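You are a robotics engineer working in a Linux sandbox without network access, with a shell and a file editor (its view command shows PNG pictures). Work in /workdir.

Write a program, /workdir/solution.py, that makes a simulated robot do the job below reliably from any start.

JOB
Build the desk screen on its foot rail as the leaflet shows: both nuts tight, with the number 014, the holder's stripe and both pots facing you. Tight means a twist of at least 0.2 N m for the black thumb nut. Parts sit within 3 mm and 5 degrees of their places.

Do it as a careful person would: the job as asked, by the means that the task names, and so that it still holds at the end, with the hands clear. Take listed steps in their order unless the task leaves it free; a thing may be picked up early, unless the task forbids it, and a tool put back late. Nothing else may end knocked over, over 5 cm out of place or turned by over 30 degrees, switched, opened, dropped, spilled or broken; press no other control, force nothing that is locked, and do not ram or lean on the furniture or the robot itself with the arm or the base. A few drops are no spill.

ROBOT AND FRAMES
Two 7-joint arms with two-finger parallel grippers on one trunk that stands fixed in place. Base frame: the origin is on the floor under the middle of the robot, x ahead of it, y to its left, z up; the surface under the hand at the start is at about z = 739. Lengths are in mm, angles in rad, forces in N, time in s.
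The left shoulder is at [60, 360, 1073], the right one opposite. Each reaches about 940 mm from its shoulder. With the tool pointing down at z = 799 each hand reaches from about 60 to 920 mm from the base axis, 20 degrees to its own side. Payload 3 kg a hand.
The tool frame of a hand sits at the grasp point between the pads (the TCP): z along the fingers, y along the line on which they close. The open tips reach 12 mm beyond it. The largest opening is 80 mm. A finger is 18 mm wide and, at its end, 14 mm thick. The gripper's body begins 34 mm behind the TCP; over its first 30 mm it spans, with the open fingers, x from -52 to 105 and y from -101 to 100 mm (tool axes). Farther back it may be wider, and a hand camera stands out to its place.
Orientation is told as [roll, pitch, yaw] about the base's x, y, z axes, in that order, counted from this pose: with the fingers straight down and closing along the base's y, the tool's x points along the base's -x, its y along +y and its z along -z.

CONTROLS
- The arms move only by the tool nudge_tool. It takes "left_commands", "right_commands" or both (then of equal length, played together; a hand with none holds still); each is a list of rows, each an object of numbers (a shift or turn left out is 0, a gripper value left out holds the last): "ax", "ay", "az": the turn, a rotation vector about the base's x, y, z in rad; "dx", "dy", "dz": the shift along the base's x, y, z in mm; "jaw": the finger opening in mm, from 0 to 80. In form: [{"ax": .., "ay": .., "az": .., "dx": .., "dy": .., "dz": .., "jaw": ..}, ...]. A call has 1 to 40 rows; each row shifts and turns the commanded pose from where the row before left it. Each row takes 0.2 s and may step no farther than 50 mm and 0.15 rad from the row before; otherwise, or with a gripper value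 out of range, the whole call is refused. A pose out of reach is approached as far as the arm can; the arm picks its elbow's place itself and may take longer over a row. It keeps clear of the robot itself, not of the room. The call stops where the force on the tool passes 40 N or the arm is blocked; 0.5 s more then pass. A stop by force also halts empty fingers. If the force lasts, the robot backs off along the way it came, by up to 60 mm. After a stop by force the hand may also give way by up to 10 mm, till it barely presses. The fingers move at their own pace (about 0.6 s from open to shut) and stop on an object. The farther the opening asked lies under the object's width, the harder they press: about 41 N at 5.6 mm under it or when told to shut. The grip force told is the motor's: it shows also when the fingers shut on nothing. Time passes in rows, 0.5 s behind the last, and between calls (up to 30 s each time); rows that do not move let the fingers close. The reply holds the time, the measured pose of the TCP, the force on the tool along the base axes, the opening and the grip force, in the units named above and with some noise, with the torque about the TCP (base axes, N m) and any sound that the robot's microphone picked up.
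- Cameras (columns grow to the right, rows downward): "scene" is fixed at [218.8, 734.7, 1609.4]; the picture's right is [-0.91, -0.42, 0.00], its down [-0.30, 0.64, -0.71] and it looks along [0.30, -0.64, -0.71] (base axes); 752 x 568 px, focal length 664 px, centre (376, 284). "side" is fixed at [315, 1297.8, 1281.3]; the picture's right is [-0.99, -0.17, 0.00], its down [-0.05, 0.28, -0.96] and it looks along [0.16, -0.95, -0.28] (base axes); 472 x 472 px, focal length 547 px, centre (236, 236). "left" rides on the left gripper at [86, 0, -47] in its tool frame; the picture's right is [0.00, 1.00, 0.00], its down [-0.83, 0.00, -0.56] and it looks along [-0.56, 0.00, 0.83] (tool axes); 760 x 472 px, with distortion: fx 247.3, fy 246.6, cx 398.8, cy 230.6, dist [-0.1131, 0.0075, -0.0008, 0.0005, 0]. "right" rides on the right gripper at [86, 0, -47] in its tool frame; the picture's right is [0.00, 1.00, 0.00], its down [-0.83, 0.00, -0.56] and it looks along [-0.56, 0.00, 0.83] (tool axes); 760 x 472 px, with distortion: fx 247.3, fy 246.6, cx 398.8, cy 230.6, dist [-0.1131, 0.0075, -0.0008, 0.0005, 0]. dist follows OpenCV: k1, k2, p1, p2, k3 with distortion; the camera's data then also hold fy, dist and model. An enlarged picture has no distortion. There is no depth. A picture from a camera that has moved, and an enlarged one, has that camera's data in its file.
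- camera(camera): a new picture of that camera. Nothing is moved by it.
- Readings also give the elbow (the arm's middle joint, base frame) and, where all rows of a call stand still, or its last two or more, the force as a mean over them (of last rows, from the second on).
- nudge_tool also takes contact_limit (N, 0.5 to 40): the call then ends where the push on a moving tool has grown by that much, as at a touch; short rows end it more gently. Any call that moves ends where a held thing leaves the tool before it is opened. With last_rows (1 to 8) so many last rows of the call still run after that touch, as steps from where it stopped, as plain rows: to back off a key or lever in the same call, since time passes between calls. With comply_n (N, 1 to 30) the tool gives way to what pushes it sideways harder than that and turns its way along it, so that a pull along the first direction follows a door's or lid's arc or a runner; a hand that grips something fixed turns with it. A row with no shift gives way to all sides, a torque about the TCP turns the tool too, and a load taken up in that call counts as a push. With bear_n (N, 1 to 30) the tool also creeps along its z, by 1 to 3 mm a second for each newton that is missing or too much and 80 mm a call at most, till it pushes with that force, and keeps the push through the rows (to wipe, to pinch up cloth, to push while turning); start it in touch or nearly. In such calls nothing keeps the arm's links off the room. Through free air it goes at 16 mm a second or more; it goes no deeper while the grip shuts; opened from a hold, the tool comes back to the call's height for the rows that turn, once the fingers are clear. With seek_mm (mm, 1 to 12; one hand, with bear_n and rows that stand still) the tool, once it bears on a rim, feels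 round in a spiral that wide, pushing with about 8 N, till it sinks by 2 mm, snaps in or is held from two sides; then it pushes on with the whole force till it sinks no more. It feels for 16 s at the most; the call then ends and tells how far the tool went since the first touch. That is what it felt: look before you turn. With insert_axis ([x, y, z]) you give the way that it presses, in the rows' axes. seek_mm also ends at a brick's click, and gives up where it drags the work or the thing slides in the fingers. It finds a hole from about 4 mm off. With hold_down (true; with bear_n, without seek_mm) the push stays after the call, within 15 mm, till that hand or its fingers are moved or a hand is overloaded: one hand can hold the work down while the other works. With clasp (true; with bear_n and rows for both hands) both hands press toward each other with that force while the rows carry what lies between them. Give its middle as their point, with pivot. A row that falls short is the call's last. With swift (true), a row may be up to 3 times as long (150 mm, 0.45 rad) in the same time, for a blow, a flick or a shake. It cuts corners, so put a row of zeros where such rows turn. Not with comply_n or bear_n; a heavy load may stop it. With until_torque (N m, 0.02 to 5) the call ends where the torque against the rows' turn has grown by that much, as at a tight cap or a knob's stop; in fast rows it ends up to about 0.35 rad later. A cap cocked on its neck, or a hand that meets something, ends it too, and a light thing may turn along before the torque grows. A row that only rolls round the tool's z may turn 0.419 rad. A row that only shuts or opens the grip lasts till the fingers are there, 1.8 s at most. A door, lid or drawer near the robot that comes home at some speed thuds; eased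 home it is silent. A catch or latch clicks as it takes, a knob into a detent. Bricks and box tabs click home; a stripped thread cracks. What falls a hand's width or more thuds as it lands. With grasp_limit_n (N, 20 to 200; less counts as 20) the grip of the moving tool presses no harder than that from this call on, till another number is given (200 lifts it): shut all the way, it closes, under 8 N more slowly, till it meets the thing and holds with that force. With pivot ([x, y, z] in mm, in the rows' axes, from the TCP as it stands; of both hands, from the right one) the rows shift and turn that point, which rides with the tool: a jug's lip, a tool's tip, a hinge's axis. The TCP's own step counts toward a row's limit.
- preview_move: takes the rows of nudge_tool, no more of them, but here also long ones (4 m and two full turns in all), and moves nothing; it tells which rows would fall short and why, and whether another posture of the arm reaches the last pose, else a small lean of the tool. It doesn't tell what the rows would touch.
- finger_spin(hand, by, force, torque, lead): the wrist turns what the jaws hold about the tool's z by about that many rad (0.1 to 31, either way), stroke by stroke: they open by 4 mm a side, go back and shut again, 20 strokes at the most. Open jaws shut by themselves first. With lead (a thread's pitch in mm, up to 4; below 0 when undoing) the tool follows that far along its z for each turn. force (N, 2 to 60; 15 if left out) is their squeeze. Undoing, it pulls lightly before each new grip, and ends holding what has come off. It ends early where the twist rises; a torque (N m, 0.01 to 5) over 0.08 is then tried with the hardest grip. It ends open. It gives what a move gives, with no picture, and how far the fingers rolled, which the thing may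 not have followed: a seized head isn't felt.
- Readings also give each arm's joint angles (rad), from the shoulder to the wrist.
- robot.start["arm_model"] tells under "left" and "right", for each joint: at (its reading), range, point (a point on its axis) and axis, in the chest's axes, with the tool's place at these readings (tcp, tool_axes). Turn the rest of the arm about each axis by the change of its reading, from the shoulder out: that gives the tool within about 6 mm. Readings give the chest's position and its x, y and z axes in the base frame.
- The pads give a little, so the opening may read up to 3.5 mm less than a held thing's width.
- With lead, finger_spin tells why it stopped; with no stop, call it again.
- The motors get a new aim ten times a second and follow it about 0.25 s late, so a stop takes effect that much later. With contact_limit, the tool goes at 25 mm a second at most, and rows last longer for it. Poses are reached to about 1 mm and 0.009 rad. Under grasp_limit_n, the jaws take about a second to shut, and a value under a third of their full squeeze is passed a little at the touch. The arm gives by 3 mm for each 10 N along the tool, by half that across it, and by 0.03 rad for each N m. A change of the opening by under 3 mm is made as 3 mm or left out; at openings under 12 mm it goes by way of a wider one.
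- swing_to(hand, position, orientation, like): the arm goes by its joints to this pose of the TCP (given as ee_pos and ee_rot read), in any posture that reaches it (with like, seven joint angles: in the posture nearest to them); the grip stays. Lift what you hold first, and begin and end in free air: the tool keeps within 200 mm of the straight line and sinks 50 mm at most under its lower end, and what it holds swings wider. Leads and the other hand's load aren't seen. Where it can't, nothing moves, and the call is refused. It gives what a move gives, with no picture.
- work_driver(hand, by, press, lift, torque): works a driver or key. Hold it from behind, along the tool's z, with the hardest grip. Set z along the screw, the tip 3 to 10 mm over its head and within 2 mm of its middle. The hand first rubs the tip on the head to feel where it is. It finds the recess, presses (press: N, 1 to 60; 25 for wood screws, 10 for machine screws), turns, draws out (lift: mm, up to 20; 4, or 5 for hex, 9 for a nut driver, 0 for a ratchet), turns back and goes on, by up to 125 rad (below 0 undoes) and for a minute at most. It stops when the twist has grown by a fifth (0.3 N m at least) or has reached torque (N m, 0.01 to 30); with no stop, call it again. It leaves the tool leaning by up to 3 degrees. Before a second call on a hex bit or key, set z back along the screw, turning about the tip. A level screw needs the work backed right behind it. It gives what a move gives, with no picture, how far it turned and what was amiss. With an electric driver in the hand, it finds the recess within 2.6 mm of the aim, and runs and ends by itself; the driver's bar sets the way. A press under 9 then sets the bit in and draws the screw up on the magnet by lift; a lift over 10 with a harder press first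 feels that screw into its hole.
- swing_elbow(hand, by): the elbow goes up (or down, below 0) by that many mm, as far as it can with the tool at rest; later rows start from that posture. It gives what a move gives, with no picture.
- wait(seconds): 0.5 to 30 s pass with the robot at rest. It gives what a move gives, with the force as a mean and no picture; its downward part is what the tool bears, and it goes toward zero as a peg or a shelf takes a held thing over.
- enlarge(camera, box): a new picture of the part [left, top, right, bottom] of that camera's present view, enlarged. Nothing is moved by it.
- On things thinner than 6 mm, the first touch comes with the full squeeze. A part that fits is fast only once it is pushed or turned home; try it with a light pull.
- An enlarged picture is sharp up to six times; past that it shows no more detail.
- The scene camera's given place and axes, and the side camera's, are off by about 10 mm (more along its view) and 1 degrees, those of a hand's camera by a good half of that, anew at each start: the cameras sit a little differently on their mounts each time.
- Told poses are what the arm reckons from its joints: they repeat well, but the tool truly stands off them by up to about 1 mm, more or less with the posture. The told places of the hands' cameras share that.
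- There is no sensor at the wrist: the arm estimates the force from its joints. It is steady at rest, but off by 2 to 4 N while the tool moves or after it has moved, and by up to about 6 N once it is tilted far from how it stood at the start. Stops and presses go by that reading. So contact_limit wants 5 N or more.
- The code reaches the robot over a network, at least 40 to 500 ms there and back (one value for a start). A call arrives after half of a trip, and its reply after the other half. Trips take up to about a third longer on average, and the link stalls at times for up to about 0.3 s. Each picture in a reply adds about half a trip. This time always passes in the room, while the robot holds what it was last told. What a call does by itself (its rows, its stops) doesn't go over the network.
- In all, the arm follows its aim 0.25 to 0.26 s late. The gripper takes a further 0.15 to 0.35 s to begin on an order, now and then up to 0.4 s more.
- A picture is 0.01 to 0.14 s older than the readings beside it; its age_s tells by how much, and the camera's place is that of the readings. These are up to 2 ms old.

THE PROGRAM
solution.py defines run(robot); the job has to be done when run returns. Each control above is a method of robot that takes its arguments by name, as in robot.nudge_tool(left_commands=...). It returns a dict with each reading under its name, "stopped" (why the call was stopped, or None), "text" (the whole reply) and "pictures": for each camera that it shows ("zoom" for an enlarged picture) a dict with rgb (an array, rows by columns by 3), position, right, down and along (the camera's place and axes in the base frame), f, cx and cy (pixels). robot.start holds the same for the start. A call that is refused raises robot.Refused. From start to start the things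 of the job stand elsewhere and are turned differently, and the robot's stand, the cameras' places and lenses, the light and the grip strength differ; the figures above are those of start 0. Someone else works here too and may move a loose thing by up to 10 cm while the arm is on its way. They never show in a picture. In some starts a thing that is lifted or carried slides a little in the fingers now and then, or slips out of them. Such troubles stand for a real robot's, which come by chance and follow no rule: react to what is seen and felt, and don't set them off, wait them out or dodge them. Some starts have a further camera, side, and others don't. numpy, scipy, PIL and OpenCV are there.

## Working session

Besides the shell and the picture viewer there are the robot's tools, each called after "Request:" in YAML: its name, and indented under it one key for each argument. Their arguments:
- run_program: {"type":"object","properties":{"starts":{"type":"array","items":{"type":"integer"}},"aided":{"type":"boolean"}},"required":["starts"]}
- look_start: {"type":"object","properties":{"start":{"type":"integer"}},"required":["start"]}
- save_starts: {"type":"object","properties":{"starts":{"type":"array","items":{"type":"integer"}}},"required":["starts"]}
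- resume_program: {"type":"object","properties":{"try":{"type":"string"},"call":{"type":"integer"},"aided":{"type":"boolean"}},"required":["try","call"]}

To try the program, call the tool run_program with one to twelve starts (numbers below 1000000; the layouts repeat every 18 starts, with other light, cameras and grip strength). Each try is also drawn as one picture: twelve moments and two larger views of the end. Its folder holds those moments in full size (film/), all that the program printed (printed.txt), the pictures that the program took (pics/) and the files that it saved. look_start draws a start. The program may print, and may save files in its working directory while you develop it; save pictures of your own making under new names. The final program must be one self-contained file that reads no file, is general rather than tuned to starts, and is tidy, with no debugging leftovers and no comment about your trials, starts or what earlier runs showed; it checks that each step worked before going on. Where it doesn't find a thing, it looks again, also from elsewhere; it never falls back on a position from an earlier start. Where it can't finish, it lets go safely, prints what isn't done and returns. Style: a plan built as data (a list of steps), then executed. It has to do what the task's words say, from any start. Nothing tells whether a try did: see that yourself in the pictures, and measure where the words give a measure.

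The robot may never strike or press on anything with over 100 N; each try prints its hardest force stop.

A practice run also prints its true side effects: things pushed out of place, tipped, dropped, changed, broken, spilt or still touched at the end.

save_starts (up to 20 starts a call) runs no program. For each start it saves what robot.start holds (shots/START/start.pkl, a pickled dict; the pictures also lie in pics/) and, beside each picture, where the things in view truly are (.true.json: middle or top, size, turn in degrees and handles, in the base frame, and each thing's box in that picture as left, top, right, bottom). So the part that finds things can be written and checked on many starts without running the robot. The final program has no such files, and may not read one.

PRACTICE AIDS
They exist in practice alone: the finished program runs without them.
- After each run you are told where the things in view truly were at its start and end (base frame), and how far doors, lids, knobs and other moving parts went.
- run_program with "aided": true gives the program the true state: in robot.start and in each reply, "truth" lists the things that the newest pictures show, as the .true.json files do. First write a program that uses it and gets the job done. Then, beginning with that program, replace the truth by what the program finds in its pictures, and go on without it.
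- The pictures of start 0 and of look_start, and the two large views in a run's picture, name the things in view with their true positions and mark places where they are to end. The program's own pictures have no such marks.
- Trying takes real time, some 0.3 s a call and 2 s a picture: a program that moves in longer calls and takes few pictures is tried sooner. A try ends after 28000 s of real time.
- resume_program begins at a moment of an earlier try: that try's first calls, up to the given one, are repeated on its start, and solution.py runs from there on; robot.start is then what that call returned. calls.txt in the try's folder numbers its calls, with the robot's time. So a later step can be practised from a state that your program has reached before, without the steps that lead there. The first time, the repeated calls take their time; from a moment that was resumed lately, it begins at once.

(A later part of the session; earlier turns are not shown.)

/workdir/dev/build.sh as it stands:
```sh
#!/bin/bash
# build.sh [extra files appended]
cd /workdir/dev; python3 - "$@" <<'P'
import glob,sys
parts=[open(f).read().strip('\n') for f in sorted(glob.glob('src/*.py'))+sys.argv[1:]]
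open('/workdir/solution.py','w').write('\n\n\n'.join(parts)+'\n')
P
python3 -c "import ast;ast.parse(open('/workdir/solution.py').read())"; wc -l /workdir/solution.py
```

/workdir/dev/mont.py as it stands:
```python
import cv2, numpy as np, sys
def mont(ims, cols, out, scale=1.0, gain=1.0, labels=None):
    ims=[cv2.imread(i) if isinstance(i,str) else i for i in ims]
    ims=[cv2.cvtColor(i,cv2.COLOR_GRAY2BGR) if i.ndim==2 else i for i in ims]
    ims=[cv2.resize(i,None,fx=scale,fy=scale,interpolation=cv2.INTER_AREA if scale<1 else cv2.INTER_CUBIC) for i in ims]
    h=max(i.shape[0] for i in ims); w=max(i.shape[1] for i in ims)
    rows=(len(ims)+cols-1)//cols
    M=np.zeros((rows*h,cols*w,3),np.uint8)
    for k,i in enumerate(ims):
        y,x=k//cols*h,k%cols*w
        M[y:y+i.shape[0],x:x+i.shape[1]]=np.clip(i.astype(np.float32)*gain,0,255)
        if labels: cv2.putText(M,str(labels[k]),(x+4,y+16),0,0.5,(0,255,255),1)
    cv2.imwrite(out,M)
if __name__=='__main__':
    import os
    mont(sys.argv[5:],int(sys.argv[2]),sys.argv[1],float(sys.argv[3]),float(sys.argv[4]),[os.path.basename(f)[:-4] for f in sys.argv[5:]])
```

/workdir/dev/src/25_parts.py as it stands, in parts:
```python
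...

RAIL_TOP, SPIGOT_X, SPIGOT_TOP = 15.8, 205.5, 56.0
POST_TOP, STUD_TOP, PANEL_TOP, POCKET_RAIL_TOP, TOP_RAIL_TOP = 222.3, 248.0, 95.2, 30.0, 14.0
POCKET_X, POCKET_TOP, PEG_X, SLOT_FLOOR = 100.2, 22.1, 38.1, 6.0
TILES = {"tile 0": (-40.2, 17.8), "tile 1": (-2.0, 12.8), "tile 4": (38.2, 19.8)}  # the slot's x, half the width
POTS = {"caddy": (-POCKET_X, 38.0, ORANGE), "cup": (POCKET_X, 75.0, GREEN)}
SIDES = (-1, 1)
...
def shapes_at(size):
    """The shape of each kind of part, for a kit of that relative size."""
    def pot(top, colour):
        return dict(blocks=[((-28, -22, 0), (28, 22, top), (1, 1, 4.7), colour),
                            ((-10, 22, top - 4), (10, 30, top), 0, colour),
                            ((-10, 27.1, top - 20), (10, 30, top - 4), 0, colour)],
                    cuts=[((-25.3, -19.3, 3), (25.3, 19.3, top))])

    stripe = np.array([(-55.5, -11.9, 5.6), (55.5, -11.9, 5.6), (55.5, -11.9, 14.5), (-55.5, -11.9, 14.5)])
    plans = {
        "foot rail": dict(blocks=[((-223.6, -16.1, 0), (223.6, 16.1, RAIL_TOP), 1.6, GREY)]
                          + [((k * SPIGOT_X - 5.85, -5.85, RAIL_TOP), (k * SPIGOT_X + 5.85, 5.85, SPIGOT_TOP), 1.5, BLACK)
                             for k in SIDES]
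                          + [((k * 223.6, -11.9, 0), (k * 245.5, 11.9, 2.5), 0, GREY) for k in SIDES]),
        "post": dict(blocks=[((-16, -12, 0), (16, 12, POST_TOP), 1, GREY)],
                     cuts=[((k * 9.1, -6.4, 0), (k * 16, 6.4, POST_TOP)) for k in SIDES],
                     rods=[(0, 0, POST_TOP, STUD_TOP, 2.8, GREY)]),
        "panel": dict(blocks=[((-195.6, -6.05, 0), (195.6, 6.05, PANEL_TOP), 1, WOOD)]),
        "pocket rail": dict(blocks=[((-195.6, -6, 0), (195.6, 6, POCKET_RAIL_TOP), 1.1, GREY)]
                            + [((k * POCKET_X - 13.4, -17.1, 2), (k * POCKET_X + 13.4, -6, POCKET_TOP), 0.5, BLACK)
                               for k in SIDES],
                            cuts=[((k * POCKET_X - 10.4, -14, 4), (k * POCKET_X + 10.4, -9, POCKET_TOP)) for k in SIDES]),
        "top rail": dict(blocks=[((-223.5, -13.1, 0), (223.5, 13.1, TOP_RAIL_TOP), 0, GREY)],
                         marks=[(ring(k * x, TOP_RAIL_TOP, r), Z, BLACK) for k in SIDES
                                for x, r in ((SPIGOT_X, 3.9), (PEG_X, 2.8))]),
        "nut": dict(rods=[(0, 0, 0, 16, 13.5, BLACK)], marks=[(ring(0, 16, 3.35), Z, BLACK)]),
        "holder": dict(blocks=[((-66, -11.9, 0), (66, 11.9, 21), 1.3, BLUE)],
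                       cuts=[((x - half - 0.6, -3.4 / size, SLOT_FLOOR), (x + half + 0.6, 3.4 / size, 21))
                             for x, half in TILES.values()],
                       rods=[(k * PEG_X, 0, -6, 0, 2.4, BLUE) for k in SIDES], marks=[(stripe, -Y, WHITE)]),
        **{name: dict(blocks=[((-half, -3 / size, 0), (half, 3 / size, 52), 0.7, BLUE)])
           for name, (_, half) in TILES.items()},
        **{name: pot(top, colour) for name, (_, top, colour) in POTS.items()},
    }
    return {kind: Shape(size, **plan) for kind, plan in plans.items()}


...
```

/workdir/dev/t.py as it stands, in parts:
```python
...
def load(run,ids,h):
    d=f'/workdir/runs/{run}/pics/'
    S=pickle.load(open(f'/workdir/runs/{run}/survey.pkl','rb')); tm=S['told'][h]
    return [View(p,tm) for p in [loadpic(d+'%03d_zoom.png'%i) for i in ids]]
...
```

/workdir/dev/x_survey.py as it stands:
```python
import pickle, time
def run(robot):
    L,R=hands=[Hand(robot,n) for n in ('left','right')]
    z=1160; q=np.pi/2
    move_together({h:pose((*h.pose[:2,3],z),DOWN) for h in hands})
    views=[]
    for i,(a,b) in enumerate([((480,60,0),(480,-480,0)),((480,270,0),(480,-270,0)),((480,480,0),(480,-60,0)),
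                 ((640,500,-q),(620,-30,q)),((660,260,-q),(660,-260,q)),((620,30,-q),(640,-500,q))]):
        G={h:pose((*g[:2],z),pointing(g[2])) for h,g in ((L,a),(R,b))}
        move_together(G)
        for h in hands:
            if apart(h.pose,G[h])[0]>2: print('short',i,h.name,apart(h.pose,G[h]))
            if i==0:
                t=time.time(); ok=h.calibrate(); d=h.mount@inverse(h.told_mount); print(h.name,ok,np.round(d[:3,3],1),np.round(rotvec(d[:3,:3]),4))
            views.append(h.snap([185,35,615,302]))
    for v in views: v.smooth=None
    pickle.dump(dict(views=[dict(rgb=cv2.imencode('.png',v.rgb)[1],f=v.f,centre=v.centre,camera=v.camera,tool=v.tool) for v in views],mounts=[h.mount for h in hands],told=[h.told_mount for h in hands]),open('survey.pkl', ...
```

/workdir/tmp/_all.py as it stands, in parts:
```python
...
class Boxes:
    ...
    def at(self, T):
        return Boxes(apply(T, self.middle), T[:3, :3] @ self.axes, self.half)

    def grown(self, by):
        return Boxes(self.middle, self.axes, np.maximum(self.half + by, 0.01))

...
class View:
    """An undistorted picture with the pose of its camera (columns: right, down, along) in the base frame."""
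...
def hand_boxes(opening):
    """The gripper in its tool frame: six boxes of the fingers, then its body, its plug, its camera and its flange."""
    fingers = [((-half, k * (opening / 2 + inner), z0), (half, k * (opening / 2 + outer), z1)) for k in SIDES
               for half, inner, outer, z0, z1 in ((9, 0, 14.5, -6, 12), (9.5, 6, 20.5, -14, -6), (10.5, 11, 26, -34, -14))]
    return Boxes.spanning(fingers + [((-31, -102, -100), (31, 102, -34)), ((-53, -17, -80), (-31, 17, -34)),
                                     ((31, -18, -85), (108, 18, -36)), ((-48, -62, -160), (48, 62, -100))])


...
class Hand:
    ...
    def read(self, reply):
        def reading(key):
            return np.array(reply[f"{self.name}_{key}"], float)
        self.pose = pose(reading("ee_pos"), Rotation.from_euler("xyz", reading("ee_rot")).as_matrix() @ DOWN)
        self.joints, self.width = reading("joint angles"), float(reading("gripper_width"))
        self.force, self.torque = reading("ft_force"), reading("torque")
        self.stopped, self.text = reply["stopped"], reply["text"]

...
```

```bash
cd /workdir; cat dev/m2b.py dev/x5.py dev/x6.py; ls shots; cat shots/4/pics/000_scene.true.json | python3 -c "
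import json,sys
d=json.load(sys.stdin)
print(type(d)); 
for t in (d if isinstance(d,list) else d.get('things',d)): print(t)"
```

```text
from m2 import *
if os.path.exists('/workdir/tmp/m2.pkl') and 'new' not in sys.argv: par.update(pickle.load(open('/workdir/tmp/m2.pkl','rb')))
used=sorted({n for u in USE for n in u})
pk=[n+'_'+c for n in used+['l','r'] for c in 'xyzabc']
pr={}
for k in pk:
    n,c=k.rsplit('_',1)
    if n in 'lr': pr[k]=1.0 if c in 'xyz' else 0.01
    elif c in 'xy': pr[k]=2
    elif c=='z': pr[k]=0.7
    elif c=='c': pr[k]=0.03
    else: pr[k]=0.002 if n[:2] not in ('t0','t1','t4','pa','ho') else 0.02
t=time.time()
par,sd=refine(par,pk,build,views,[3,2],pr); print(time.time()-t)
dk=[k for k in D]
pr.update({k:1.0 for k in dk})
for k in ('fr','sr','pr','ar','kr','hr','cr2','ir'): pr[k]=0.2
for k in ('pH','stH','aH','cH','dH','nH','iH','hH','kH','tH'): pr[k]=0.4
par,sd=refine(par,pk+dk,build,views,[2,1.2,0.8,0.6],pr); print(time.time()-t)
pickle.dump(par,open('/workdir/tmp/m2.pkl','wb'))
print(' '.join('%s=%.2f(%.2f)'%(k,par[k],sd[k]) for k in dk))
for n in used+['l','r']: print(n,np.array([par[n+'_'+c] for c in 'xyz']),np.array([par[n+'_'+c] for c in 'abc'])*1000)
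def short(h): return ' '.join(l for l in h.text.split('\n') if not l.startswith(('left','right_j','right_el','chest','right_ee','right_mean','hardest','stops so')))
def run(robot):
    hands,P,base=resume(robot,4,'/workdir/runs/018_start4/state.pkl'); L,R=hands; foot=P['foot']; q=np.pi/2; h=R
    goal=base@pose((SPIGOT_X,0,POST_TOP+14))
    h.set_jaw(50); h.move(up(h.aim,1100)); travel(L,pose((420,500,1150),DOWN),1150)
    part=P['holder']; g=inverse(part.pose)@nearest([part.pose@F@grip_pose((0,0,19.5)) for F in (np.eye(4),FLIP)],q)
    g=pick(P,h,part,g,46,lift=60,z=1100); goal=base@pose((0,0,POST_TOP+14))
    travel(h,shifted(goal@g,40*Z)@pose((0,35,0)),1100); part.pose=h.pose@inverse(g)
    v=h.look(np.r_[box_pts(goal,(-70,-20,0),(70,20,10)),box_pts(part.pose,(-70,-15,0),(70,15,25))]); refit(P,part,[v],reach=2,leeway=(1,.3,1,.005,.02,.005),tag='held'); g=inverse(part.pose)@h.pose
    top=P['top']; refit(P,top,[v],reach=3,leeway=(2,2,.3,.003,.003,.003),tag='top'); goal=top.pose@pose((0,0,14)); goal=nearest([goal,goal@FLIP],yaw_of(base))
    insert(h,part,g,goal,6); h.set_jaw(46); h.move(up(h.aim,1100)); still(h)
    v=h.look(box_pts(goal,(-70,-20,0),(70,20,25))); refit(P,part,[v],reach=2,leeway=(1,1,.5,.005,.005,.01),tag='holder')
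    for n,off in (('t1',(0,0,0)),('t0',(0,1.5,0)),('t4',(1.5,0,0))):
        part=P[n]; g=inverse(part.pose)@nearest([part.pose@F@grip_pose((0,0,43)) for F in (np.eye(4),FLIP)],q)
        g=pick(P,h,part,g,30,lift=60,z=1130); goal=P['holder'].pose@pose((TILES[part.kind][0],0,SLOT_FLOOR))
        travel(h,shifted(goal@g,30*Z),1130); part.pose=h.pose@inverse(g)
        v=h.look(box_pts(part.pose,(-25,-15,-30),(25,15,55))); refit(P,part,[v],reach=2,leeway=(1,.3,1,.005,.02,.005),tag='held')
        insert(h,part,g,goal,15,off); h.set_jaw(30); h.move(up(h.aim,1130))
    save(P,base,hands)
    part=P['cup']; g=pose((0,0,61),frame((0,np.sin(.45),-np.cos(.45)),X)); 
    if g[1,0]>0: g=g@FLIP
    easy=np.array([0,-0.1,0,2.0,0,1.2,0.])
    T=part.pose@g@pose((0,0,-70)); T=up(T,1000); j,room=h.chain.solve(T[None],easy[None],40,easy); print(j,room)
    h.move(pose((420,-420,1130),h.aim[:3,:3]))
    h.use('swing_to',position=T[:3,3].tolist(),orientation=Rotation.from_matrix(T[:3,:3]@DOWN).as_euler('xyz').tolist(),like=j[0].tolist()); print(h.joints)
    g=pick(P,h,part,g,80,lift=60,z=900); goal=base@pose((POCKET_X,-40,PANEL_TOP+POCKET_TOP+4-75))
    h.move(shifted(h.aim,(60,200,60))); travel(h,shifted(goal@g,30*Z)@pose((60,0,-30)),950); part.pose=h.pose@inverse(g)
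    v=h.look(box_pts(part.pose,(-35,-25,0),(35,35,80))); refit(P,part,[v],reach=2,leeway=(.3,1,1,.02,.005,.005),tag='held'); g=inverse(part.pose)@h.pose
    v=h.look(box_pts(P['pocket'].pose,(70,-25,0),(130,0,40))); refit(P,P['pocket'],[v],reach=2,leeway=(2,.5,.5,.002,.002,.002),tag='pocket')
    goal=P['pocket'].pose@pose((POCKET_X,-40,POCKET_TOP+4-75))
    h.move(shifted(goal@g,25*Z)); insert(h,part,g,goal,16); h.set_jaw(80); h.move(h.aim@pose((0,0,-70))); still(h)
    v=h.look(box_pts(part.pose,(-35,-25,0),(35,35,80))); refit(P,part,[v],reach=3,leeway=(2,2,2,.05,.05,.02),tag='hung')
    save(P,base,hands)
def short(h): return ' '.join(l for l in h.text.split('\n') if not l.startswith(('left','right_j','right_el','chest','right_ee','right_mean','hardest','stops so')))
def run(robot):
    hands,P,base=resume(robot,4,'/workdir/runs/018_start4/state.pkl'); L,R=hands; foot=P['foot']; q=np.pi/2; h=R
    goal=base@pose((SPIGOT_X,0,POST_TOP+14))
    h.use('finger_spin',by=12,lead=1.0,torque=0.35,force=35); print(h.stopped,'|',short(h),h.pose[2,3]-goal[2,3],h.joints)
    still(h,3); print('open',h.torque)
    h.set_jaw(0); still(h,3); print('shut',h.torque,h.width)
    for i in range(12):
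        h.play([h.aim@pose(R=turn(0.04*Z))]+[h.aim@pose(R=turn(0.04*Z))]*2); print(i,h.torque[2],h.force,'%.3f %.3f'%(yaw_of(h.pose),yaw_of(h.aim)))
        if abs(h.torque[2])>0.7: break
    h.set_jaw(45); still(h,3); print('open',h.torque)
0
1
10
1000
1001
11
12
13
14
15
16
17
18
19
2
20
21
22
23
3
36
37
38
39
4
5
54
55
6
7
8
9
<class 'dict'>
{'name': 'grooved post', 'centre': [442.0, -432.0, 870.0], 'size': [32.0, 24.0, 248.0], 'yaw': 161.0, 'tilt': 0, 'foot_top_z': [746.0, 994.0], 'box': [495, 160, 524, 264]}
{'name': 'grooved post', 'centre': [587.0, -538.0, 870.0], 'size': [32.0, 24.0, 248.0], 'yaw': -87.0, 'tilt': 0, 'foot_top_z': [746.0, 994.0], 'box': [453, 136, 472, 232]}
{'name': 'cloth panel', 'centre': [612.0, 294.0, 802.0], 'size': [391.0, 12.0, 95.0], 'yaw': -10.0, 'tilt': 0, 'foot_top_z': [754.0, 849.0], 'box': [175, 351, 379, 511]}
{'name': 'cloth panel', 'centre': [600.0, 225.0, 802.0], 'size': [391.0, 12.0, 95.0], 'yaw': -10.0, 'tilt': 0, 'foot_top_z': [754.0, 849.0], 'box': [208, 330, 408, 477]}
{'name': 'pocket rail', 'centre': [515.0, -35.0, 761.0], 'size': [391.0, 23.0, 30.0], 'yaw': -107.0, 'tilt': 0, 'foot_top_z': [746.0, 776.0], 'box': [334, 291, 471, 395]}
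{'name': 'green pen cup', 'centre': [316.0, -464.0, 783.0], 'size': [56.0, 52.0, 75.0], 'yaw': -46.0, 'tilt': 0, 'foot_top_z': [746.0, 821.0], 'box': [548, 230, 582, 272]}
{'name': 'orange clip caddy', 'centre': [785.0, -410.0, 765.0], 'size': [56.0, 52.0, 38.0], 'yaw': -131.0, 'tilt': 0, 'foot_top_z': [746.0, 784.0], 'box': [356, 218, 382, 242]}
{'name': 'top rail', 'centre': [397.0, -99.0, 753.0], 'size': [447.0, 26.0, 14.0], 'yaw': -97.0, 'tilt': 0, 'foot_top_z': [746.0, 760.0], 'box': [419, 284, 530, 418]}
{'name': 'blue number holder', 'centre': [325.0, -150.0, 764.0], 'size': [132.0, 24.0, 27.0], 'yaw': -99.0, 'tilt': 0, 'foot_top_z': [751.0, 778.0], 'box': [507, 308, 545, 353]}
{'name': 'figure zero tile', 'centre': [357.0, 83.0, 776.0], 'size': [36.0, 6.0, 52.0], 'yaw': -104.0, 'tilt': 0, 'foot_top_z': [750.0, 802.0], 'box': [466, 380, 483, 416]}
{'name': 'figure one tile', 'centre': [342.0, 25.0, 776.0], 'size': [26.0, 6.0, 52.0], 'yaw': -104.0, 'tilt': 0, 'foot_top_z': [750.0, 802.0], 'box': [487, 364, 500, 395]}
{'name': 'figure four tile', 'centre': [372.0, 147.0, 776.0], 'size': [40.0, 6.0, 52.0], 'yaw': -104.0, 'tilt': 0, 'foot_top_z': [750.0, 802.0], 'box': [444, 402, 463, 440]}
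{'name': 'black thumb nut', 'centre': [678.0, -340.0, 754.0], 'size': [28.0, 28.0, 16.0], 'yaw': -63.0, 'tilt': 0, 'foot_top_z': [746.0, 762.0], 'box': [390, 249, 403, 259]}
{'name': 'black thumb nut', 'centre': [735.0, -252.0, 754.0], 'size': [28.0, 28.0, 16.0], 'yaw': -68.0, 'tilt': 0, 'foot_top_z': [746.0, 762.0], 'box': [352, 260, 365, 271]}
{'name': 'post board', 'centre': [591.0, -439.0, 761.0], 'size': [140.0, 70.0, 30.0], 'yaw': -97.0, 'tilt': 0, 'foot_top_z': [746.0, 776.0], 'box': [419, 228, 470, 262]}
{'name': 'tile stand', 'centre': [357.0, 83.0, 753.0], 'size': [190.0, 36.0, 15.0], 'yaw': -104.0, 'tilt': 0, 'foot_top_z': [746.0, 761.0], 'box': [432, 375, 511, 451]}
```

View /workdir/start0/pics/000_scene.png

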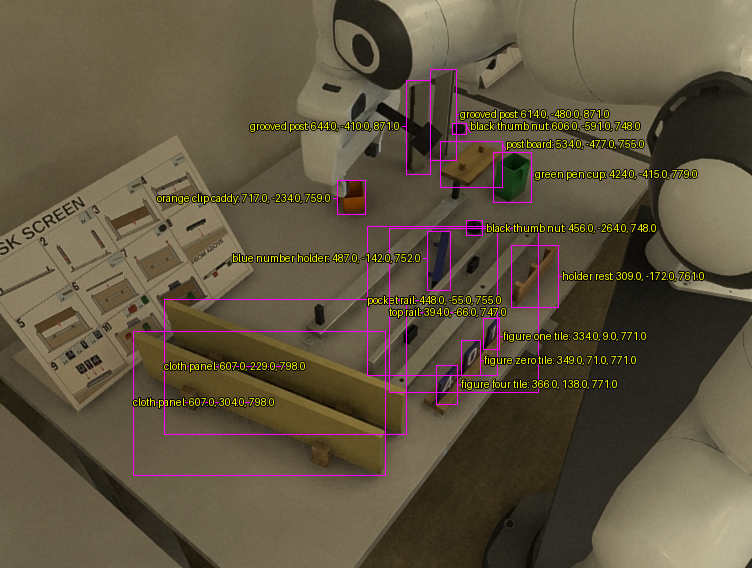

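```bash
cd /workdir; python3 - <<'P'
import re
f='dev/src/25_parts.py'; s=open(f).read()
s=s.replace("RAIL_TOP, SPIGOT_X, SPIGOT_TOP = 15.8, 205.5, 56.0","RAIL_TOP, SPIGOT_X, SPIGOT_TOP = 15.6, 205.5, 56.0")
s=s.replace("POCKET_X, POCKET_TOP, PEG_X, SLOT_FLOOR = 100.2, 22.1, 38.1, 6.0","POCKET_X, POCKET_TOP, PEG_X, PEG_LENGTH, HOLDER_TOP, SLOT_FLOOR = 100.2, 22.1, 40.0, 11.0, 16.0, 3.5")
s=s.replace('TILES = {"tile 0": (-40.2, 17.8), "tile 1": (-2.0, 12.8), "tile 4": (38.2, 19.8)}','TILES = {"tile 0": (-40.1, 17.8), "tile 1": (-1.1, 12.8), "tile 4": (40.0, 19.8)}')
s=s.replace("stripe = np.array([(-55.5, -11.9, 5.6), (55.5, -11.9, 5.6), (55.5, -11.9, 14.5), (-55.5, -11.9, 14.5)])","stripe = np.array([(-55.3, -11.9, 4.2), (55.3, -11.9, 4.2), (55.3, -11.9, 9.7), (-55.3, -11.9, 9.7)])")
s=s.replace("((SPIGOT_X, 3.9), (PEG_X, 2.8))","((SPIGOT_X, 3.9), (PEG_X, 4.3))")
s=s.replace('"nut": dict(rods=[(0, 0, 0, 16, 13.5, BLACK)], marks','"nut": dict(rods=[(0, 0, 3, 16, 13.5, BLACK)], marks')
s=s.replace('''blocks=[((-66, -11.9, 0), (66, 11.9, 21), 1.3, BLUE)],
                       cuts=[((x - half - 0.6, -3.4 / size, SLOT_FLOOR), (x + half + 0.6, 3.4 / size, 21))''','''blocks=[((-65.8, -11.9, 0), (65.8, 11.9, HOLDER_TOP), 1.3, BLUE)],
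                       cuts=[((x - half - 0.55, -3.5 / size, SLOT_FLOOR), (x + half + 0.55, 3.5 / size, HOLDER_TOP))''')
s=s.replace("rods=[(k * PEG_X, 0, -6, 0, 2.4, BLUE) for k in SIDES]","rods=[(k * PEG_X, 0, -PEG_LENGTH, 0, 3.0, BLUE) for k in SIDES]")
s=s.replace("((k * POCKET_X - 13.4, -17.1, 2),","((k * POCKET_X - 13.4, -17.1, 1),")
open(f,'w').write(s)
P
cat > dev/sv.py <<'P'
from lib import *
def survey(n):
    f=sorted(glob.glob(f'/workdir/runs/*_start{n}/survey.pkl'))[-1]
    d=pickle.load(open(f,'rb')); views=[]
    for v in d['views']:
        rgb=cv2.imdecode(v['rgb'],1)
        views.append(View(dict(rgb=rgb,f=v['f'],cx=v['centre'][0]+.5,cy=v['centre'][1]+.5),v['camera'],v['tool'],hand_boxes(80)[:8].grown(1.0).at(v['tool'])))
    return views
def truth(n):
    out={}
    for f in glob.glob(f'/workdir/shots/{n}/pics/*.true.json'):
        d=json.load(open(f)); d=d if isinstance(d,list) else d['things']
        for t in d: out[(t['name'],tuple(t['centre']))]=t
    return [out[k] for k in sorted(out)]
if __name__=='__main__':
    V=survey(int(sys.argv[1])); print(V[0].size,V[0].f)
    mont([v.rgb[...,::-1] for v in V],3,'/workdir/tmp/sv.png',0.62,1.4,labels=range(12))
P
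cd dev; python3 sv.py 3
```

```text
[760 473] 343.8
```

View /workdir/tmp/sv.png

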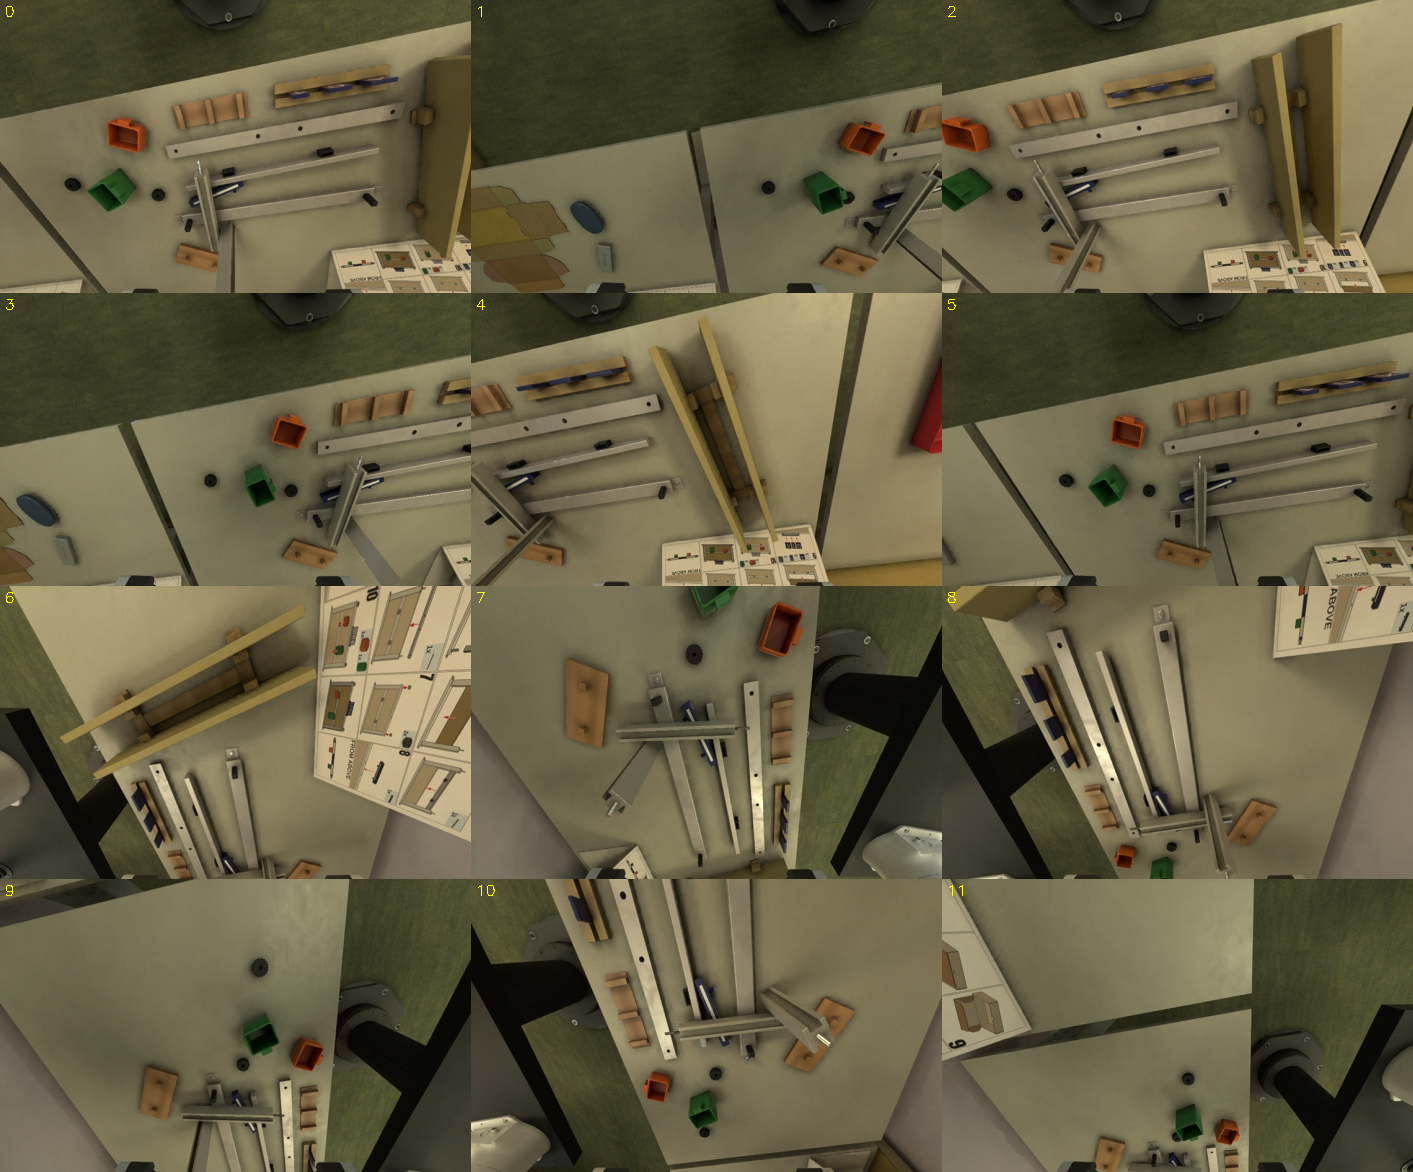

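```bash
cd /workdir; dev/build.sh x_survey.py
```

```text
690 /workdir/solution.py
```

Request:
run_program:
  starts: [10,11,12,13,14,15,16,17]

```text
start 10: the program ran to its end; ended at 23 s after 23 calls; force stops 0; side effects: none; picture: runs/022_start10/film.png
truly, at the start (base frame, mm): grooved post middle [516.0, -326.0, 867.0], turned -53.0 degrees; grooved post middle [644.0, -564.0, 757.0], turned -1.0 degrees; cloth panel middle [640.0, 466.0, 799.0], turned -13.0 degrees; cloth panel middle [625.0, 399.0, 799.0], turned -13.0 degrees; pocket rail middle [747.0, 33.0, 760.0], turned -76.0 degrees; green pen cup middle [557.0, -247.0, 782.0], turned 119.0 degrees; orange clip caddy middle [902.0, -117.0, 764.0], turned 69.0 degrees; top rail middle [551.0, 75.0, 752.0], turned -101.0 degrees; blue number holder middle [440.0, -190.0, 763.0], turned 96.0 degrees; figure zero tile middle [451.0, 132.0, 774.0], turned -87.0 degrees; figure one tile middle [454.0, 73.0, 774.0], turned -87.0 degrees; figure four tile middle [449.0, 196.0, 774.0], turned -87.0 degrees; black thumb nut middle [747.0, -217.0, 753.0], turned 77.0 degrees; black thumb nut middle [517.0, -405.0, 753.0], turned 38.0 degrees; tile stand middle [451.0, 132.0, 752.0], turned -87.0 degrees; panel stand middle [632.0, 433.0, 761.0], turned -103.0 degrees
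truly, at the end (base frame, mm): grooved post middle [516.0, -326.0, 867.0], turned -53.0 degrees; grooved post middle [644.0, -564.0, 757.0], turned -1.0 degrees; cloth panel middle [640.0, 466.0, 799.0], turned -13.0 degrees; cloth panel middle [625.0, 399.0, 799.0], turned -13.0 degrees; pocket rail middle [747.0, 33.0, 760.0], turned -76.0 degrees; green pen cup middle [557.0, -247.0, 782.0], turned 119.0 degrees; orange clip caddy middle [902.0, -117.0, 764.0], turned 69.0 degrees; top rail middle [551.0, 75.0, 752.0], turned -101.0 degrees; blue number holder middle [440.0, -190.0, 763.0], turned 96.0 degrees; figure zero tile middle [451.0, 132.0, 774.0], turned -87.0 degrees; figure one tile middle [454.0, 73.0, 774.0], turned -87.0 degrees; figure four tile middle [449.0, 196.0, 774.0], turned -87.0 degrees; black thumb nut middle [747.0, -217.0, 753.0], turned 77.0 degrees; black thumb nut middle [517.0, -405.0, 753.0], turned 38.0 degrees; post board middle [666.0, -356.0, 760.0], turned -89.0 degrees
left True [-2.1 -4.4 -6.8] [-0.0035  0.0011  0.0073]
right True [-9.1  5.1  5.2] [-0.0074  0.0122 -0.0076]

start 11: the program ran to its end; ended at 22 s after 23 calls; force stops 0; side effects: none; picture: runs/022_start11/film.png
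truly, at the start (base frame, mm): grooved post middle [764.0, -197.0, 866.0], turned 0.0 degrees; grooved post middle [525.0, -430.0, 866.0], turned 53.0 degrees; cloth panel middle [688.0, 333.0, 797.0], turned -14.0 degrees; cloth panel middle [671.0, 265.0, 797.0], turned -14.0 degrees; pocket rail middle [621.0, -26.0, 756.0], turned -96.0 degrees; green pen cup middle [869.0, -136.0, 779.0], turned 46.0 degrees; orange clip caddy middle [444.0, -376.0, 760.0], turned -20.0 degrees; top rail middle [517.0, -51.0, 748.0], turned -92.0 degrees; blue number holder middle [399.0, -179.0, 753.0], turned -97.0 degrees; figure zero tile middle [452.0, 58.0, 772.0], turned -99.0 degrees; figure one tile middle [442.0, -2.0, 772.0], turned -99.0 degrees; figure four tile middle [462.0, 123.0, 772.0], turned -99.0 degrees; black thumb nut middle [617.0, -288.0, 749.0], turned 37.0 degrees; black thumb nut middle [551.0, -348.0, 749.0], turned -86.0 degrees; panel stand middle [680.0, 299.0, 757.0], turned -104.0 degrees; holder rest middle [446.0, -131.0, 749.0], turned -94.0 degrees
truly, at the end (base frame, mm): grooved post middle [764.0, -197.0, 866.0], turned 0.0 degrees; grooved post middle [525.0, -430.0, 866.0], turned 53.0 degrees; cloth panel middle [688.0, 333.0, 797.0], turned -14.0 degrees; cloth panel middle [671.0, 265.0, 797.0], turned -14.0 degrees; pocket rail middle [621.0, -26.0, 756.0], turned -96.0 degrees; green pen cup middle [869.0, -136.0, 779.0], turned 46.0 degrees; orange clip caddy middle [444.0, -376.0, 760.0], turned -20.0 degrees; top rail middle [517.0, -51.0, 748.0], turned -92.0 degrees; blue number holder middle [399.0, -179.0, 753.0], turned -97.0 degrees; figure zero tile middle [452.0, 58.0, 772.0], turned -99.0 degrees; figure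 one tile middle [442.0, -2.0, 772.0], turned -99.0 degrees; figure four tile middle [462.0, 123.0, 772.0], turned -99.0 degrees; black thumb nut middle [617.0, -288.0, 749.0], turned 37.0 degrees; black thumb nut middle [551.0, -348.0, 749.0], turned -86.0 degrees; post board middle [714.0, -401.0, 756.0], turned -94.0 degrees; tile stand middle [452.0, 58.0, 749.0], turned -99.0 degrees
left True [-0.   1.8  5.3] [ 0.0002 -0.0035 -0.0134]
right True [-1.7  3.6  3.3] [ 0.0114  0.0021 -0.0093]

start 12: the program ran to its end; ended at 28 s after 23 calls; force stops 0; side effects: none; picture: runs/022_start12/film.png
truly, at the start (base frame, mm): grooved post middle [585.0, -219.0, 864.0], turned 109.0 degrees; grooved post middle [671.0, -431.0, 864.0], turned -164.0 degrees; cloth panel middle [564.0, 460.0, 800.0], turned 12.0 degrees; cloth panel middle [578.0, 397.0, 800.0], turned 12.0 degrees; pocket rail middle [546.0, 57.0, 763.0], turned 89.0 degrees; green pen cup middle [617.0, -42.0, 784.0], turned -91.0 degrees; orange clip caddy middle [420.0, -289.0, 766.0], turned 88.0 degrees; top rail middle [486.0, 8.0, 755.0], turned -93.0 degrees; blue number holder middle [384.0, -104.0, 761.0], turned 87.0 degrees; figure zero tile middle [417.0, 120.0, 777.0], turned -81.0 degrees; figure one tile middle [425.0, 65.0, 777.0], turned -81.0 degrees; figure four tile middle [407.0, 180.0, 777.0], turned -81.0 degrees; black thumb nut middle [495.0, -386.0, 756.0], turned 45.0 degrees; black thumb nut middle [692.0, -102.0, 756.0], turned -109.0 degrees; post board middle [706.0, -333.0, 763.0], turned -90.0 degrees; tile stand middle [417.0, 120.0, 756.0], turned -81.0 degrees
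truly, at the end (base frame, mm): grooved post middle [585.0, -219.0, 864.0], turned 109.0 degrees; grooved post middle [671.0, -431.0, 864.0], turned -164.0 degrees; cloth panel middle [564.0, 460.0, 800.0], turned 12.0 degrees; cloth panel middle [578.0, 397.0, 800.0], turned 12.0 degrees; pocket rail middle [546.0, 57.0, 763.0], turned 89.0 degrees; green pen cup middle [617.0, -42.0, 784.0], turned -91.0 degrees; orange clip caddy middle [420.0, -289.0, 766.0], turned 88.0 degrees; top rail middle [486.0, 8.0, 755.0], turned -93.0 degrees; blue number holder middle [384.0, -104.0, 761.0], turned 87.0 degrees; figure zero tile middle [417.0, 120.0, 777.0], turned -81.0 degrees; figure one tile middle [425.0, 65.0, 777.0], turned -81.0 degrees; figure four tile middle [407.0, 180.0, 777.0], turned -81.0 degrees; black thumb nut middle [495.0, -386.0, 756.0], turned 45.0 degrees; black thumb nut middle [692.0, -102.0, 756.0], turned -109.0 degrees; post board middle [706.0, -333.0, 763.0], turned -90.0 degrees
left True [13.2  1.6 -8.8] [-0.0045  0.0063 -0.0106]
right True [-8.   2.5  3.3] [0.0062 0.0006 0.0014]

start 13: the program ran to its end; ended at 24 s after 23 calls; force stops 0; side effects: none; picture: runs/022_start13/film.png
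truly, at the start (base frame, mm): grooved post middle [343.0, -213.0, 870.0], turned 173.0 degrees; grooved post middle [666.0, -37.0, 870.0], turned 0.0 degrees; cloth panel middle [461.0, 529.0, 799.0], turned 10.0 degrees; cloth panel middle [473.0, 458.0, 799.0], turned 10.0 degrees; pocket rail middle [425.0, 77.0, 758.0], turned -81.0 degrees; green pen cup middle [491.0, -193.0, 781.0], turned -15.0 degrees; orange clip caddy middle [550.0, -388.0, 762.0], turned -95.0 degrees; top rail middle [679.0, 142.0, 749.0], turned -81.0 degrees; blue number holder middle [335.0, -64.0, 759.0], turned -91.0 degrees; figure zero tile middle [289.0, 266.0, 773.0], turned -92.0 degrees; figure one tile middle [288.0, 204.0, 773.0], turned -92.0 degrees; figure four tile middle [291.0, 333.0, 773.0], turned -92.0 degrees; black thumb nut middle [623.0, 95.0, 750.0], turned 90.0 degrees; black thumb nut middle [512.0, -283.0, 750.0], turned 30.0 degrees; post board middle [640.0, -225.0, 758.0], turned -84.0 degrees; desk screen leaflet middle [789.0, 544.0, 880.0], turned -85.0 degrees
truly, at the end (base frame, mm): grooved post middle [343.0, -213.0, 870.0], turned 173.0 degrees; grooved post middle [666.0, -37.0, 870.0], turned 0.0 degrees; cloth panel middle [461.0, 529.0, 799.0], turned 10.0 degrees; cloth panel middle [473.0, 458.0, 799.0], turned 10.0 degrees; pocket rail middle [425.0, 77.0, 758.0], turned -81.0 degrees; green pen cup middle [491.0, -193.0, 781.0], turned -15.0 degrees; orange clip caddy middle [550.0, -388.0, 762.0], turned -95.0 degrees; top rail middle [679.0, 142.0, 749.0], turned -81.0 degrees; blue number holder middle [335.0, -64.0, 759.0], turned -91.0 degrees; figure zero tile middle [289.0, 266.0, 773.0], turned -92.0 degrees; figure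 one tile middle [288.0, 204.0, 773.0], turned -92.0 degrees; figure four tile middle [291.0, 333.0, 773.0], turned -92.0 degrees; black thumb nut middle [623.0, 95.0, 750.0], turned 90.0 degrees; black thumb nut middle [512.0, -283.0, 750.0], turned 30.0 degrees
left True [-1.7  1.3  1.1] [ 0.0054  0.0054 -0.0024]
right True [1.7 2.1 3.4] [0.0025 0.0109 0.0011]

start 14: the program ran to its end; ended at 24 s after 23 calls; force stops 0; side effects: none; picture: runs/022_start14/film.png
truly, at the start (base frame, mm): grooved post middle [784.0, -135.0, 861.0], turned -171.0 degrees; grooved post middle [655.0, -337.0, 861.0], turned 36.0 degrees; cloth panel middle [431.0, 480.0, 791.0], turned 22.0 degrees; cloth panel middle [459.0, 414.0, 791.0], turned 22.0 degrees; pocket rail middle [516.0, 66.0, 750.0], turned -74.0 degrees; green pen cup middle [735.0, 135.0, 773.0], turned 8.0 degrees; orange clip caddy middle [481.0, -289.0, 754.0], turned 142.0 degrees; top rail middle [454.0, -1.0, 742.0], turned -79.0 degrees; blue number holder middle [414.0, -121.0, 754.0], turned -81.0 degrees; figure zero tile middle [363.0, 130.0, 765.0], turned -77.0 degrees; figure one tile middle [377.0, 70.0, 765.0], turned -77.0 degrees; figure four tile middle [348.0, 194.0, 765.0], turned -77.0 degrees; black thumb nut middle [639.0, -414.0, 743.0], turned -153.0 degrees; black thumb nut middle [579.0, -316.0, 743.0], turned -127.0 degrees; tile stand middle [363.0, 130.0, 742.0], turned -77.0 degrees; holder rest middle [414.0, -121.0, 743.0], turned -81.0 degrees
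truly, at the end (base frame, mm): grooved post middle [784.0, -135.0, 861.0], turned -171.0 degrees; grooved post middle [655.0, -337.0, 861.0], turned 36.0 degrees; cloth panel middle [431.0, 480.0, 791.0], turned 22.0 degrees; cloth panel middle [459.0, 414.0, 791.0], turned 22.0 degrees; pocket rail middle [516.0, 66.0, 750.0], turned -74.0 degrees; green pen cup middle [735.0, 135.0, 773.0], turned 8.0 degrees; orange clip caddy middle [481.0, -289.0, 754.0], turned 142.0 degrees; top rail middle [454.0, -1.0, 742.0], turned -79.0 degrees; blue number holder middle [414.0, -121.0, 754.0], turned -81.0 degrees; figure zero tile middle [363.0, 130.0, 765.0], turned -77.0 degrees; figure one tile middle [377.0, 70.0, 765.0], turned -77.0 degrees; figure four tile middle [348.0, 194.0, 765.0], turned -77.0 degrees; black thumb nut middle [639.0, -414.0, 743.0], turned -153.0 degrees; black thumb nut middle [579.0, -316.0, 743.0], turned -127.0 degrees
left True [ 4.1 -5.2 -8. ] [-0.0036  0.0054  0.0003]
right True [ 0.9  2.8 -4.3] [-0.0067  0.007  -0.0009]

start 15: the program ran to its end; ended at 31 s after 23 calls; force stops 0; side effects: none; picture: runs/022_start15/film.png
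truly, at the start (base frame, mm): grooved post middle [684.0, -271.0, 868.0], turned -3.0 degrees; grooved post middle [722.0, -364.0, 868.0], turned 87.0 degrees; cloth panel middle [522.0, 513.0, 797.0], turned 19.0 degrees; cloth panel middle [545.0, 444.0, 797.0], turned 19.0 degrees; pocket rail middle [483.0, 109.0, 755.0], turned -85.0 degrees; green pen cup middle [531.0, -190.0, 779.0], turned -49.0 degrees; orange clip caddy middle [714.0, -143.0, 759.0], turned -168.0 degrees; top rail middle [434.0, 37.0, 747.0], turned -85.0 degrees; blue number holder middle [366.0, -146.0, 756.0], turned -111.0 degrees; figure zero tile middle [363.0, 163.0, 771.0], turned -80.0 degrees; figure one tile middle [374.0, 102.0, 771.0], turned -80.0 degrees; figure four tile middle [352.0, 230.0, 771.0], turned -80.0 degrees; black thumb nut middle [440.0, -261.0, 748.0], turned 78.0 degrees; black thumb nut middle [551.0, -68.0, 748.0], turned 25.0 degrees; post board middle [633.0, -314.0, 755.0], turned -82.0 degrees; tile stand middle [363.0, 163.0, 747.0], turned -80.0 degrees
truly, at the end (base frame, mm): grooved post middle [684.0, -271.0, 868.0], turned -3.0 degrees; grooved post middle [722.0, -364.0, 868.0], turned 87.0 degrees; cloth panel middle [522.0, 513.0, 797.0], turned 19.0 degrees; cloth panel middle [545.0, 444.0, 797.0], turned 19.0 degrees; pocket rail middle [483.0, 109.0, 755.0], turned -85.0 degrees; green pen cup middle [531.0, -190.0, 779.0], turned -49.0 degrees; orange clip caddy middle [714.0, -143.0, 759.0], turned -168.0 degrees; top rail middle [434.0, 37.0, 747.0], turned -85.0 degrees; blue number holder middle [366.0, -146.0, 756.0], turned -111.0 degrees; figure zero tile middle [363.0, 163.0, 771.0], turned -80.0 degrees; figure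 one tile middle [374.0, 102.0, 771.0], turned -80.0 degrees; figure four tile middle [352.0, 230.0, 771.0], turned -80.0 degrees; black thumb nut middle [440.0, -261.0, 748.0], turned 78.0 degrees; black thumb nut middle [551.0, -68.0, 748.0], turned 25.0 degrees
left True [-2.2 -3.8 -5. ] [-0.0058  0.0025  0.0034]
right True [-4.1 -6.4 -1.2] [-0.0032  0.0057  0.0107]

start 16: the program ran to its end; ended at 22 s after 23 calls; force stops 0; side effects: none; picture: runs/022_start16/film.png
truly, at the start (base frame, mm): grooved post middle [914.0, -351.0, 755.0], turned -45.0 degrees; grooved post middle [646.0, -374.0, 854.0], turned -9.0 degrees; cloth panel middle [477.0, 503.0, 791.0], turned 13.0 degrees; cloth panel middle [491.0, 440.0, 791.0], turned 13.0 degrees; pocket rail middle [595.0, 193.0, 754.0], turned -69.0 degrees; green pen cup middle [548.0, -264.0, 774.0], turned 61.0 degrees; orange clip caddy middle [680.0, -278.0, 757.0], turned -100.0 degrees; top rail middle [511.0, 49.0, 746.0], turned -76.0 degrees; blue number holder middle [476.0, -106.0, 757.0], turned -71.0 degrees; figure zero tile middle [423.0, 106.0, 768.0], turned -66.0 degrees; figure one tile middle [446.0, 55.0, 768.0], turned -66.0 degrees; figure four tile middle [399.0, 161.0, 768.0], turned -66.0 degrees; black thumb nut middle [846.0, 37.0, 747.0], turned -163.0 degrees; black thumb nut middle [826.0, -382.0, 747.0], turned -74.0 degrees; holder rest middle [476.0, -106.0, 747.0], turned -71.0 degrees; panel stand middle [484.0, 471.0, 755.0], turned -77.0 degrees
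truly, at the end (base frame, mm): grooved post middle [914.0, -351.0, 755.0], turned -45.0 degrees; grooved post middle [646.0, -374.0, 854.0], turned -9.0 degrees; cloth panel middle [477.0, 503.0, 791.0], turned 13.0 degrees; cloth panel middle [491.0, 440.0, 791.0], turned 13.0 degrees; pocket rail middle [595.0, 193.0, 754.0], turned -69.0 degrees; green pen cup middle [548.0, -264.0, 774.0], turned 61.0 degrees; orange clip caddy middle [680.0, -278.0, 757.0], turned -100.0 degrees; top rail middle [511.0, 49.0, 746.0], turned -76.0 degrees; blue number holder middle [476.0, -106.0, 757.0], turned -71.0 degrees; figure zero tile middle [423.0, 106.0, 768.0], turned -66.0 degrees; figure one tile middle [446.0, 55.0, 768.0], turned -66.0 degrees; figure four tile middle [399.0, 161.0, 768.0], turned -66.0 degrees; black thumb nut middle [846.0, 37.0, 747.0], turned -163.0 degrees; black thumb nut middle [826.0, -382.0, 747.0], turned -74.0 degrees
left True [-0.5 -2.3 -9. ] [-0.0067  0.0069  0.0066]
right True [ 0.6 -0.2  4.9] [0.0039 0.0093 0.0046]

start 17: the program ran to its end; ended at 22 s after 23 calls; force stops 0; side effects: none; picture: runs/022_start17/film.png
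truly, at the start (base frame, mm): grooved post middle [706.0, -221.0, 859.0], turned -57.0 degrees; grooved post middle [388.0, -232.0, 859.0], turned -20.0 degrees; cloth panel middle [722.0, 354.0, 794.0], turned -26.0 degrees; cloth panel middle [693.0, 295.0, 794.0], turned -26.0 degrees; pocket rail middle [569.0, 62.0, 756.0], turned -111.0 degrees; green pen cup middle [505.0, -432.0, 777.0], turned -62.0 degrees; orange clip caddy middle [387.0, -334.0, 760.0], turned -81.0 degrees; top rail middle [471.0, 9.0, 748.0], turned -106.0 degrees; blue number holder middle [395.0, -4.0, 759.0], turned -110.0 degrees; figure zero tile middle [449.0, 178.0, 770.0], turned -103.0 degrees; figure one tile middle [436.0, 122.0, 770.0], turned -103.0 degrees; figure four tile middle [462.0, 237.0, 770.0], turned -103.0 degrees; black thumb nut middle [443.0, -254.0, 749.0], turned 134.0 degrees; black thumb nut middle [594.0, -152.0, 749.0], turned 111.0 degrees; tile stand middle [449.0, 178.0, 749.0], turned -103.0 degrees; holder rest middle [395.0, -4.0, 749.0], turned -110.0 degrees
truly, at the end (base frame, mm): grooved post middle [706.0, -221.0, 859.0], turned -57.0 degrees; grooved post middle [388.0, -232.0, 859.0], turned -20.0 degrees; cloth panel middle [722.0, 354.0, 794.0], turned -26.0 degrees; cloth panel middle [693.0, 295.0, 794.0], turned -26.0 degrees; pocket rail middle [569.0, 62.0, 756.0], turned -111.0 degrees; green pen cup middle [505.0, -432.0, 777.0], turned -62.0 degrees; orange clip caddy middle [387.0, -334.0, 760.0], turned -81.0 degrees; top rail middle [471.0, 9.0, 748.0], turned -106.0 degrees; blue number holder middle [395.0, -4.0, 759.0], turned -110.0 degrees; figure zero tile middle [449.0, 178.0, 770.0], turned -103.0 degrees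; figure one tile middle [436.0, 122.0, 770.0], turned -103.0 degrees; figure four tile middle [462.0, 237.0, 770.0], turned -103.0 degrees; black thumb nut middle [443.0, -254.0, 749.0], turned 134.0 degrees; black thumb nut middle [594.0, -152.0, 749.0], turned 111.0 degrees; post board middle [610.0, -390.0, 756.0], turned -104.0 degrees
left False [ 0. -0. -0.] [0. 0. 0.]
right True [ 1.7  5.5 -6.1] [-0.0009  0.0028 -0.0048]
```

```bash
cd /workdir; ls runs/022_start17/pics | head -12; python3 dev/mont.py tmp/a.png 2 0.8 1.6 $(ls runs/022_start17/pics/*zoom*.png | head -5 | sed -n '1,2p;4,5p')
```

```text
000_left.json
000_left.png
000_right.json
000_right.png
000_scene.json
000_scene.png
000_side.json
000_side.png
003_zoom.json
003_zoom.png
004_zoom.json
004_zoom.png
```

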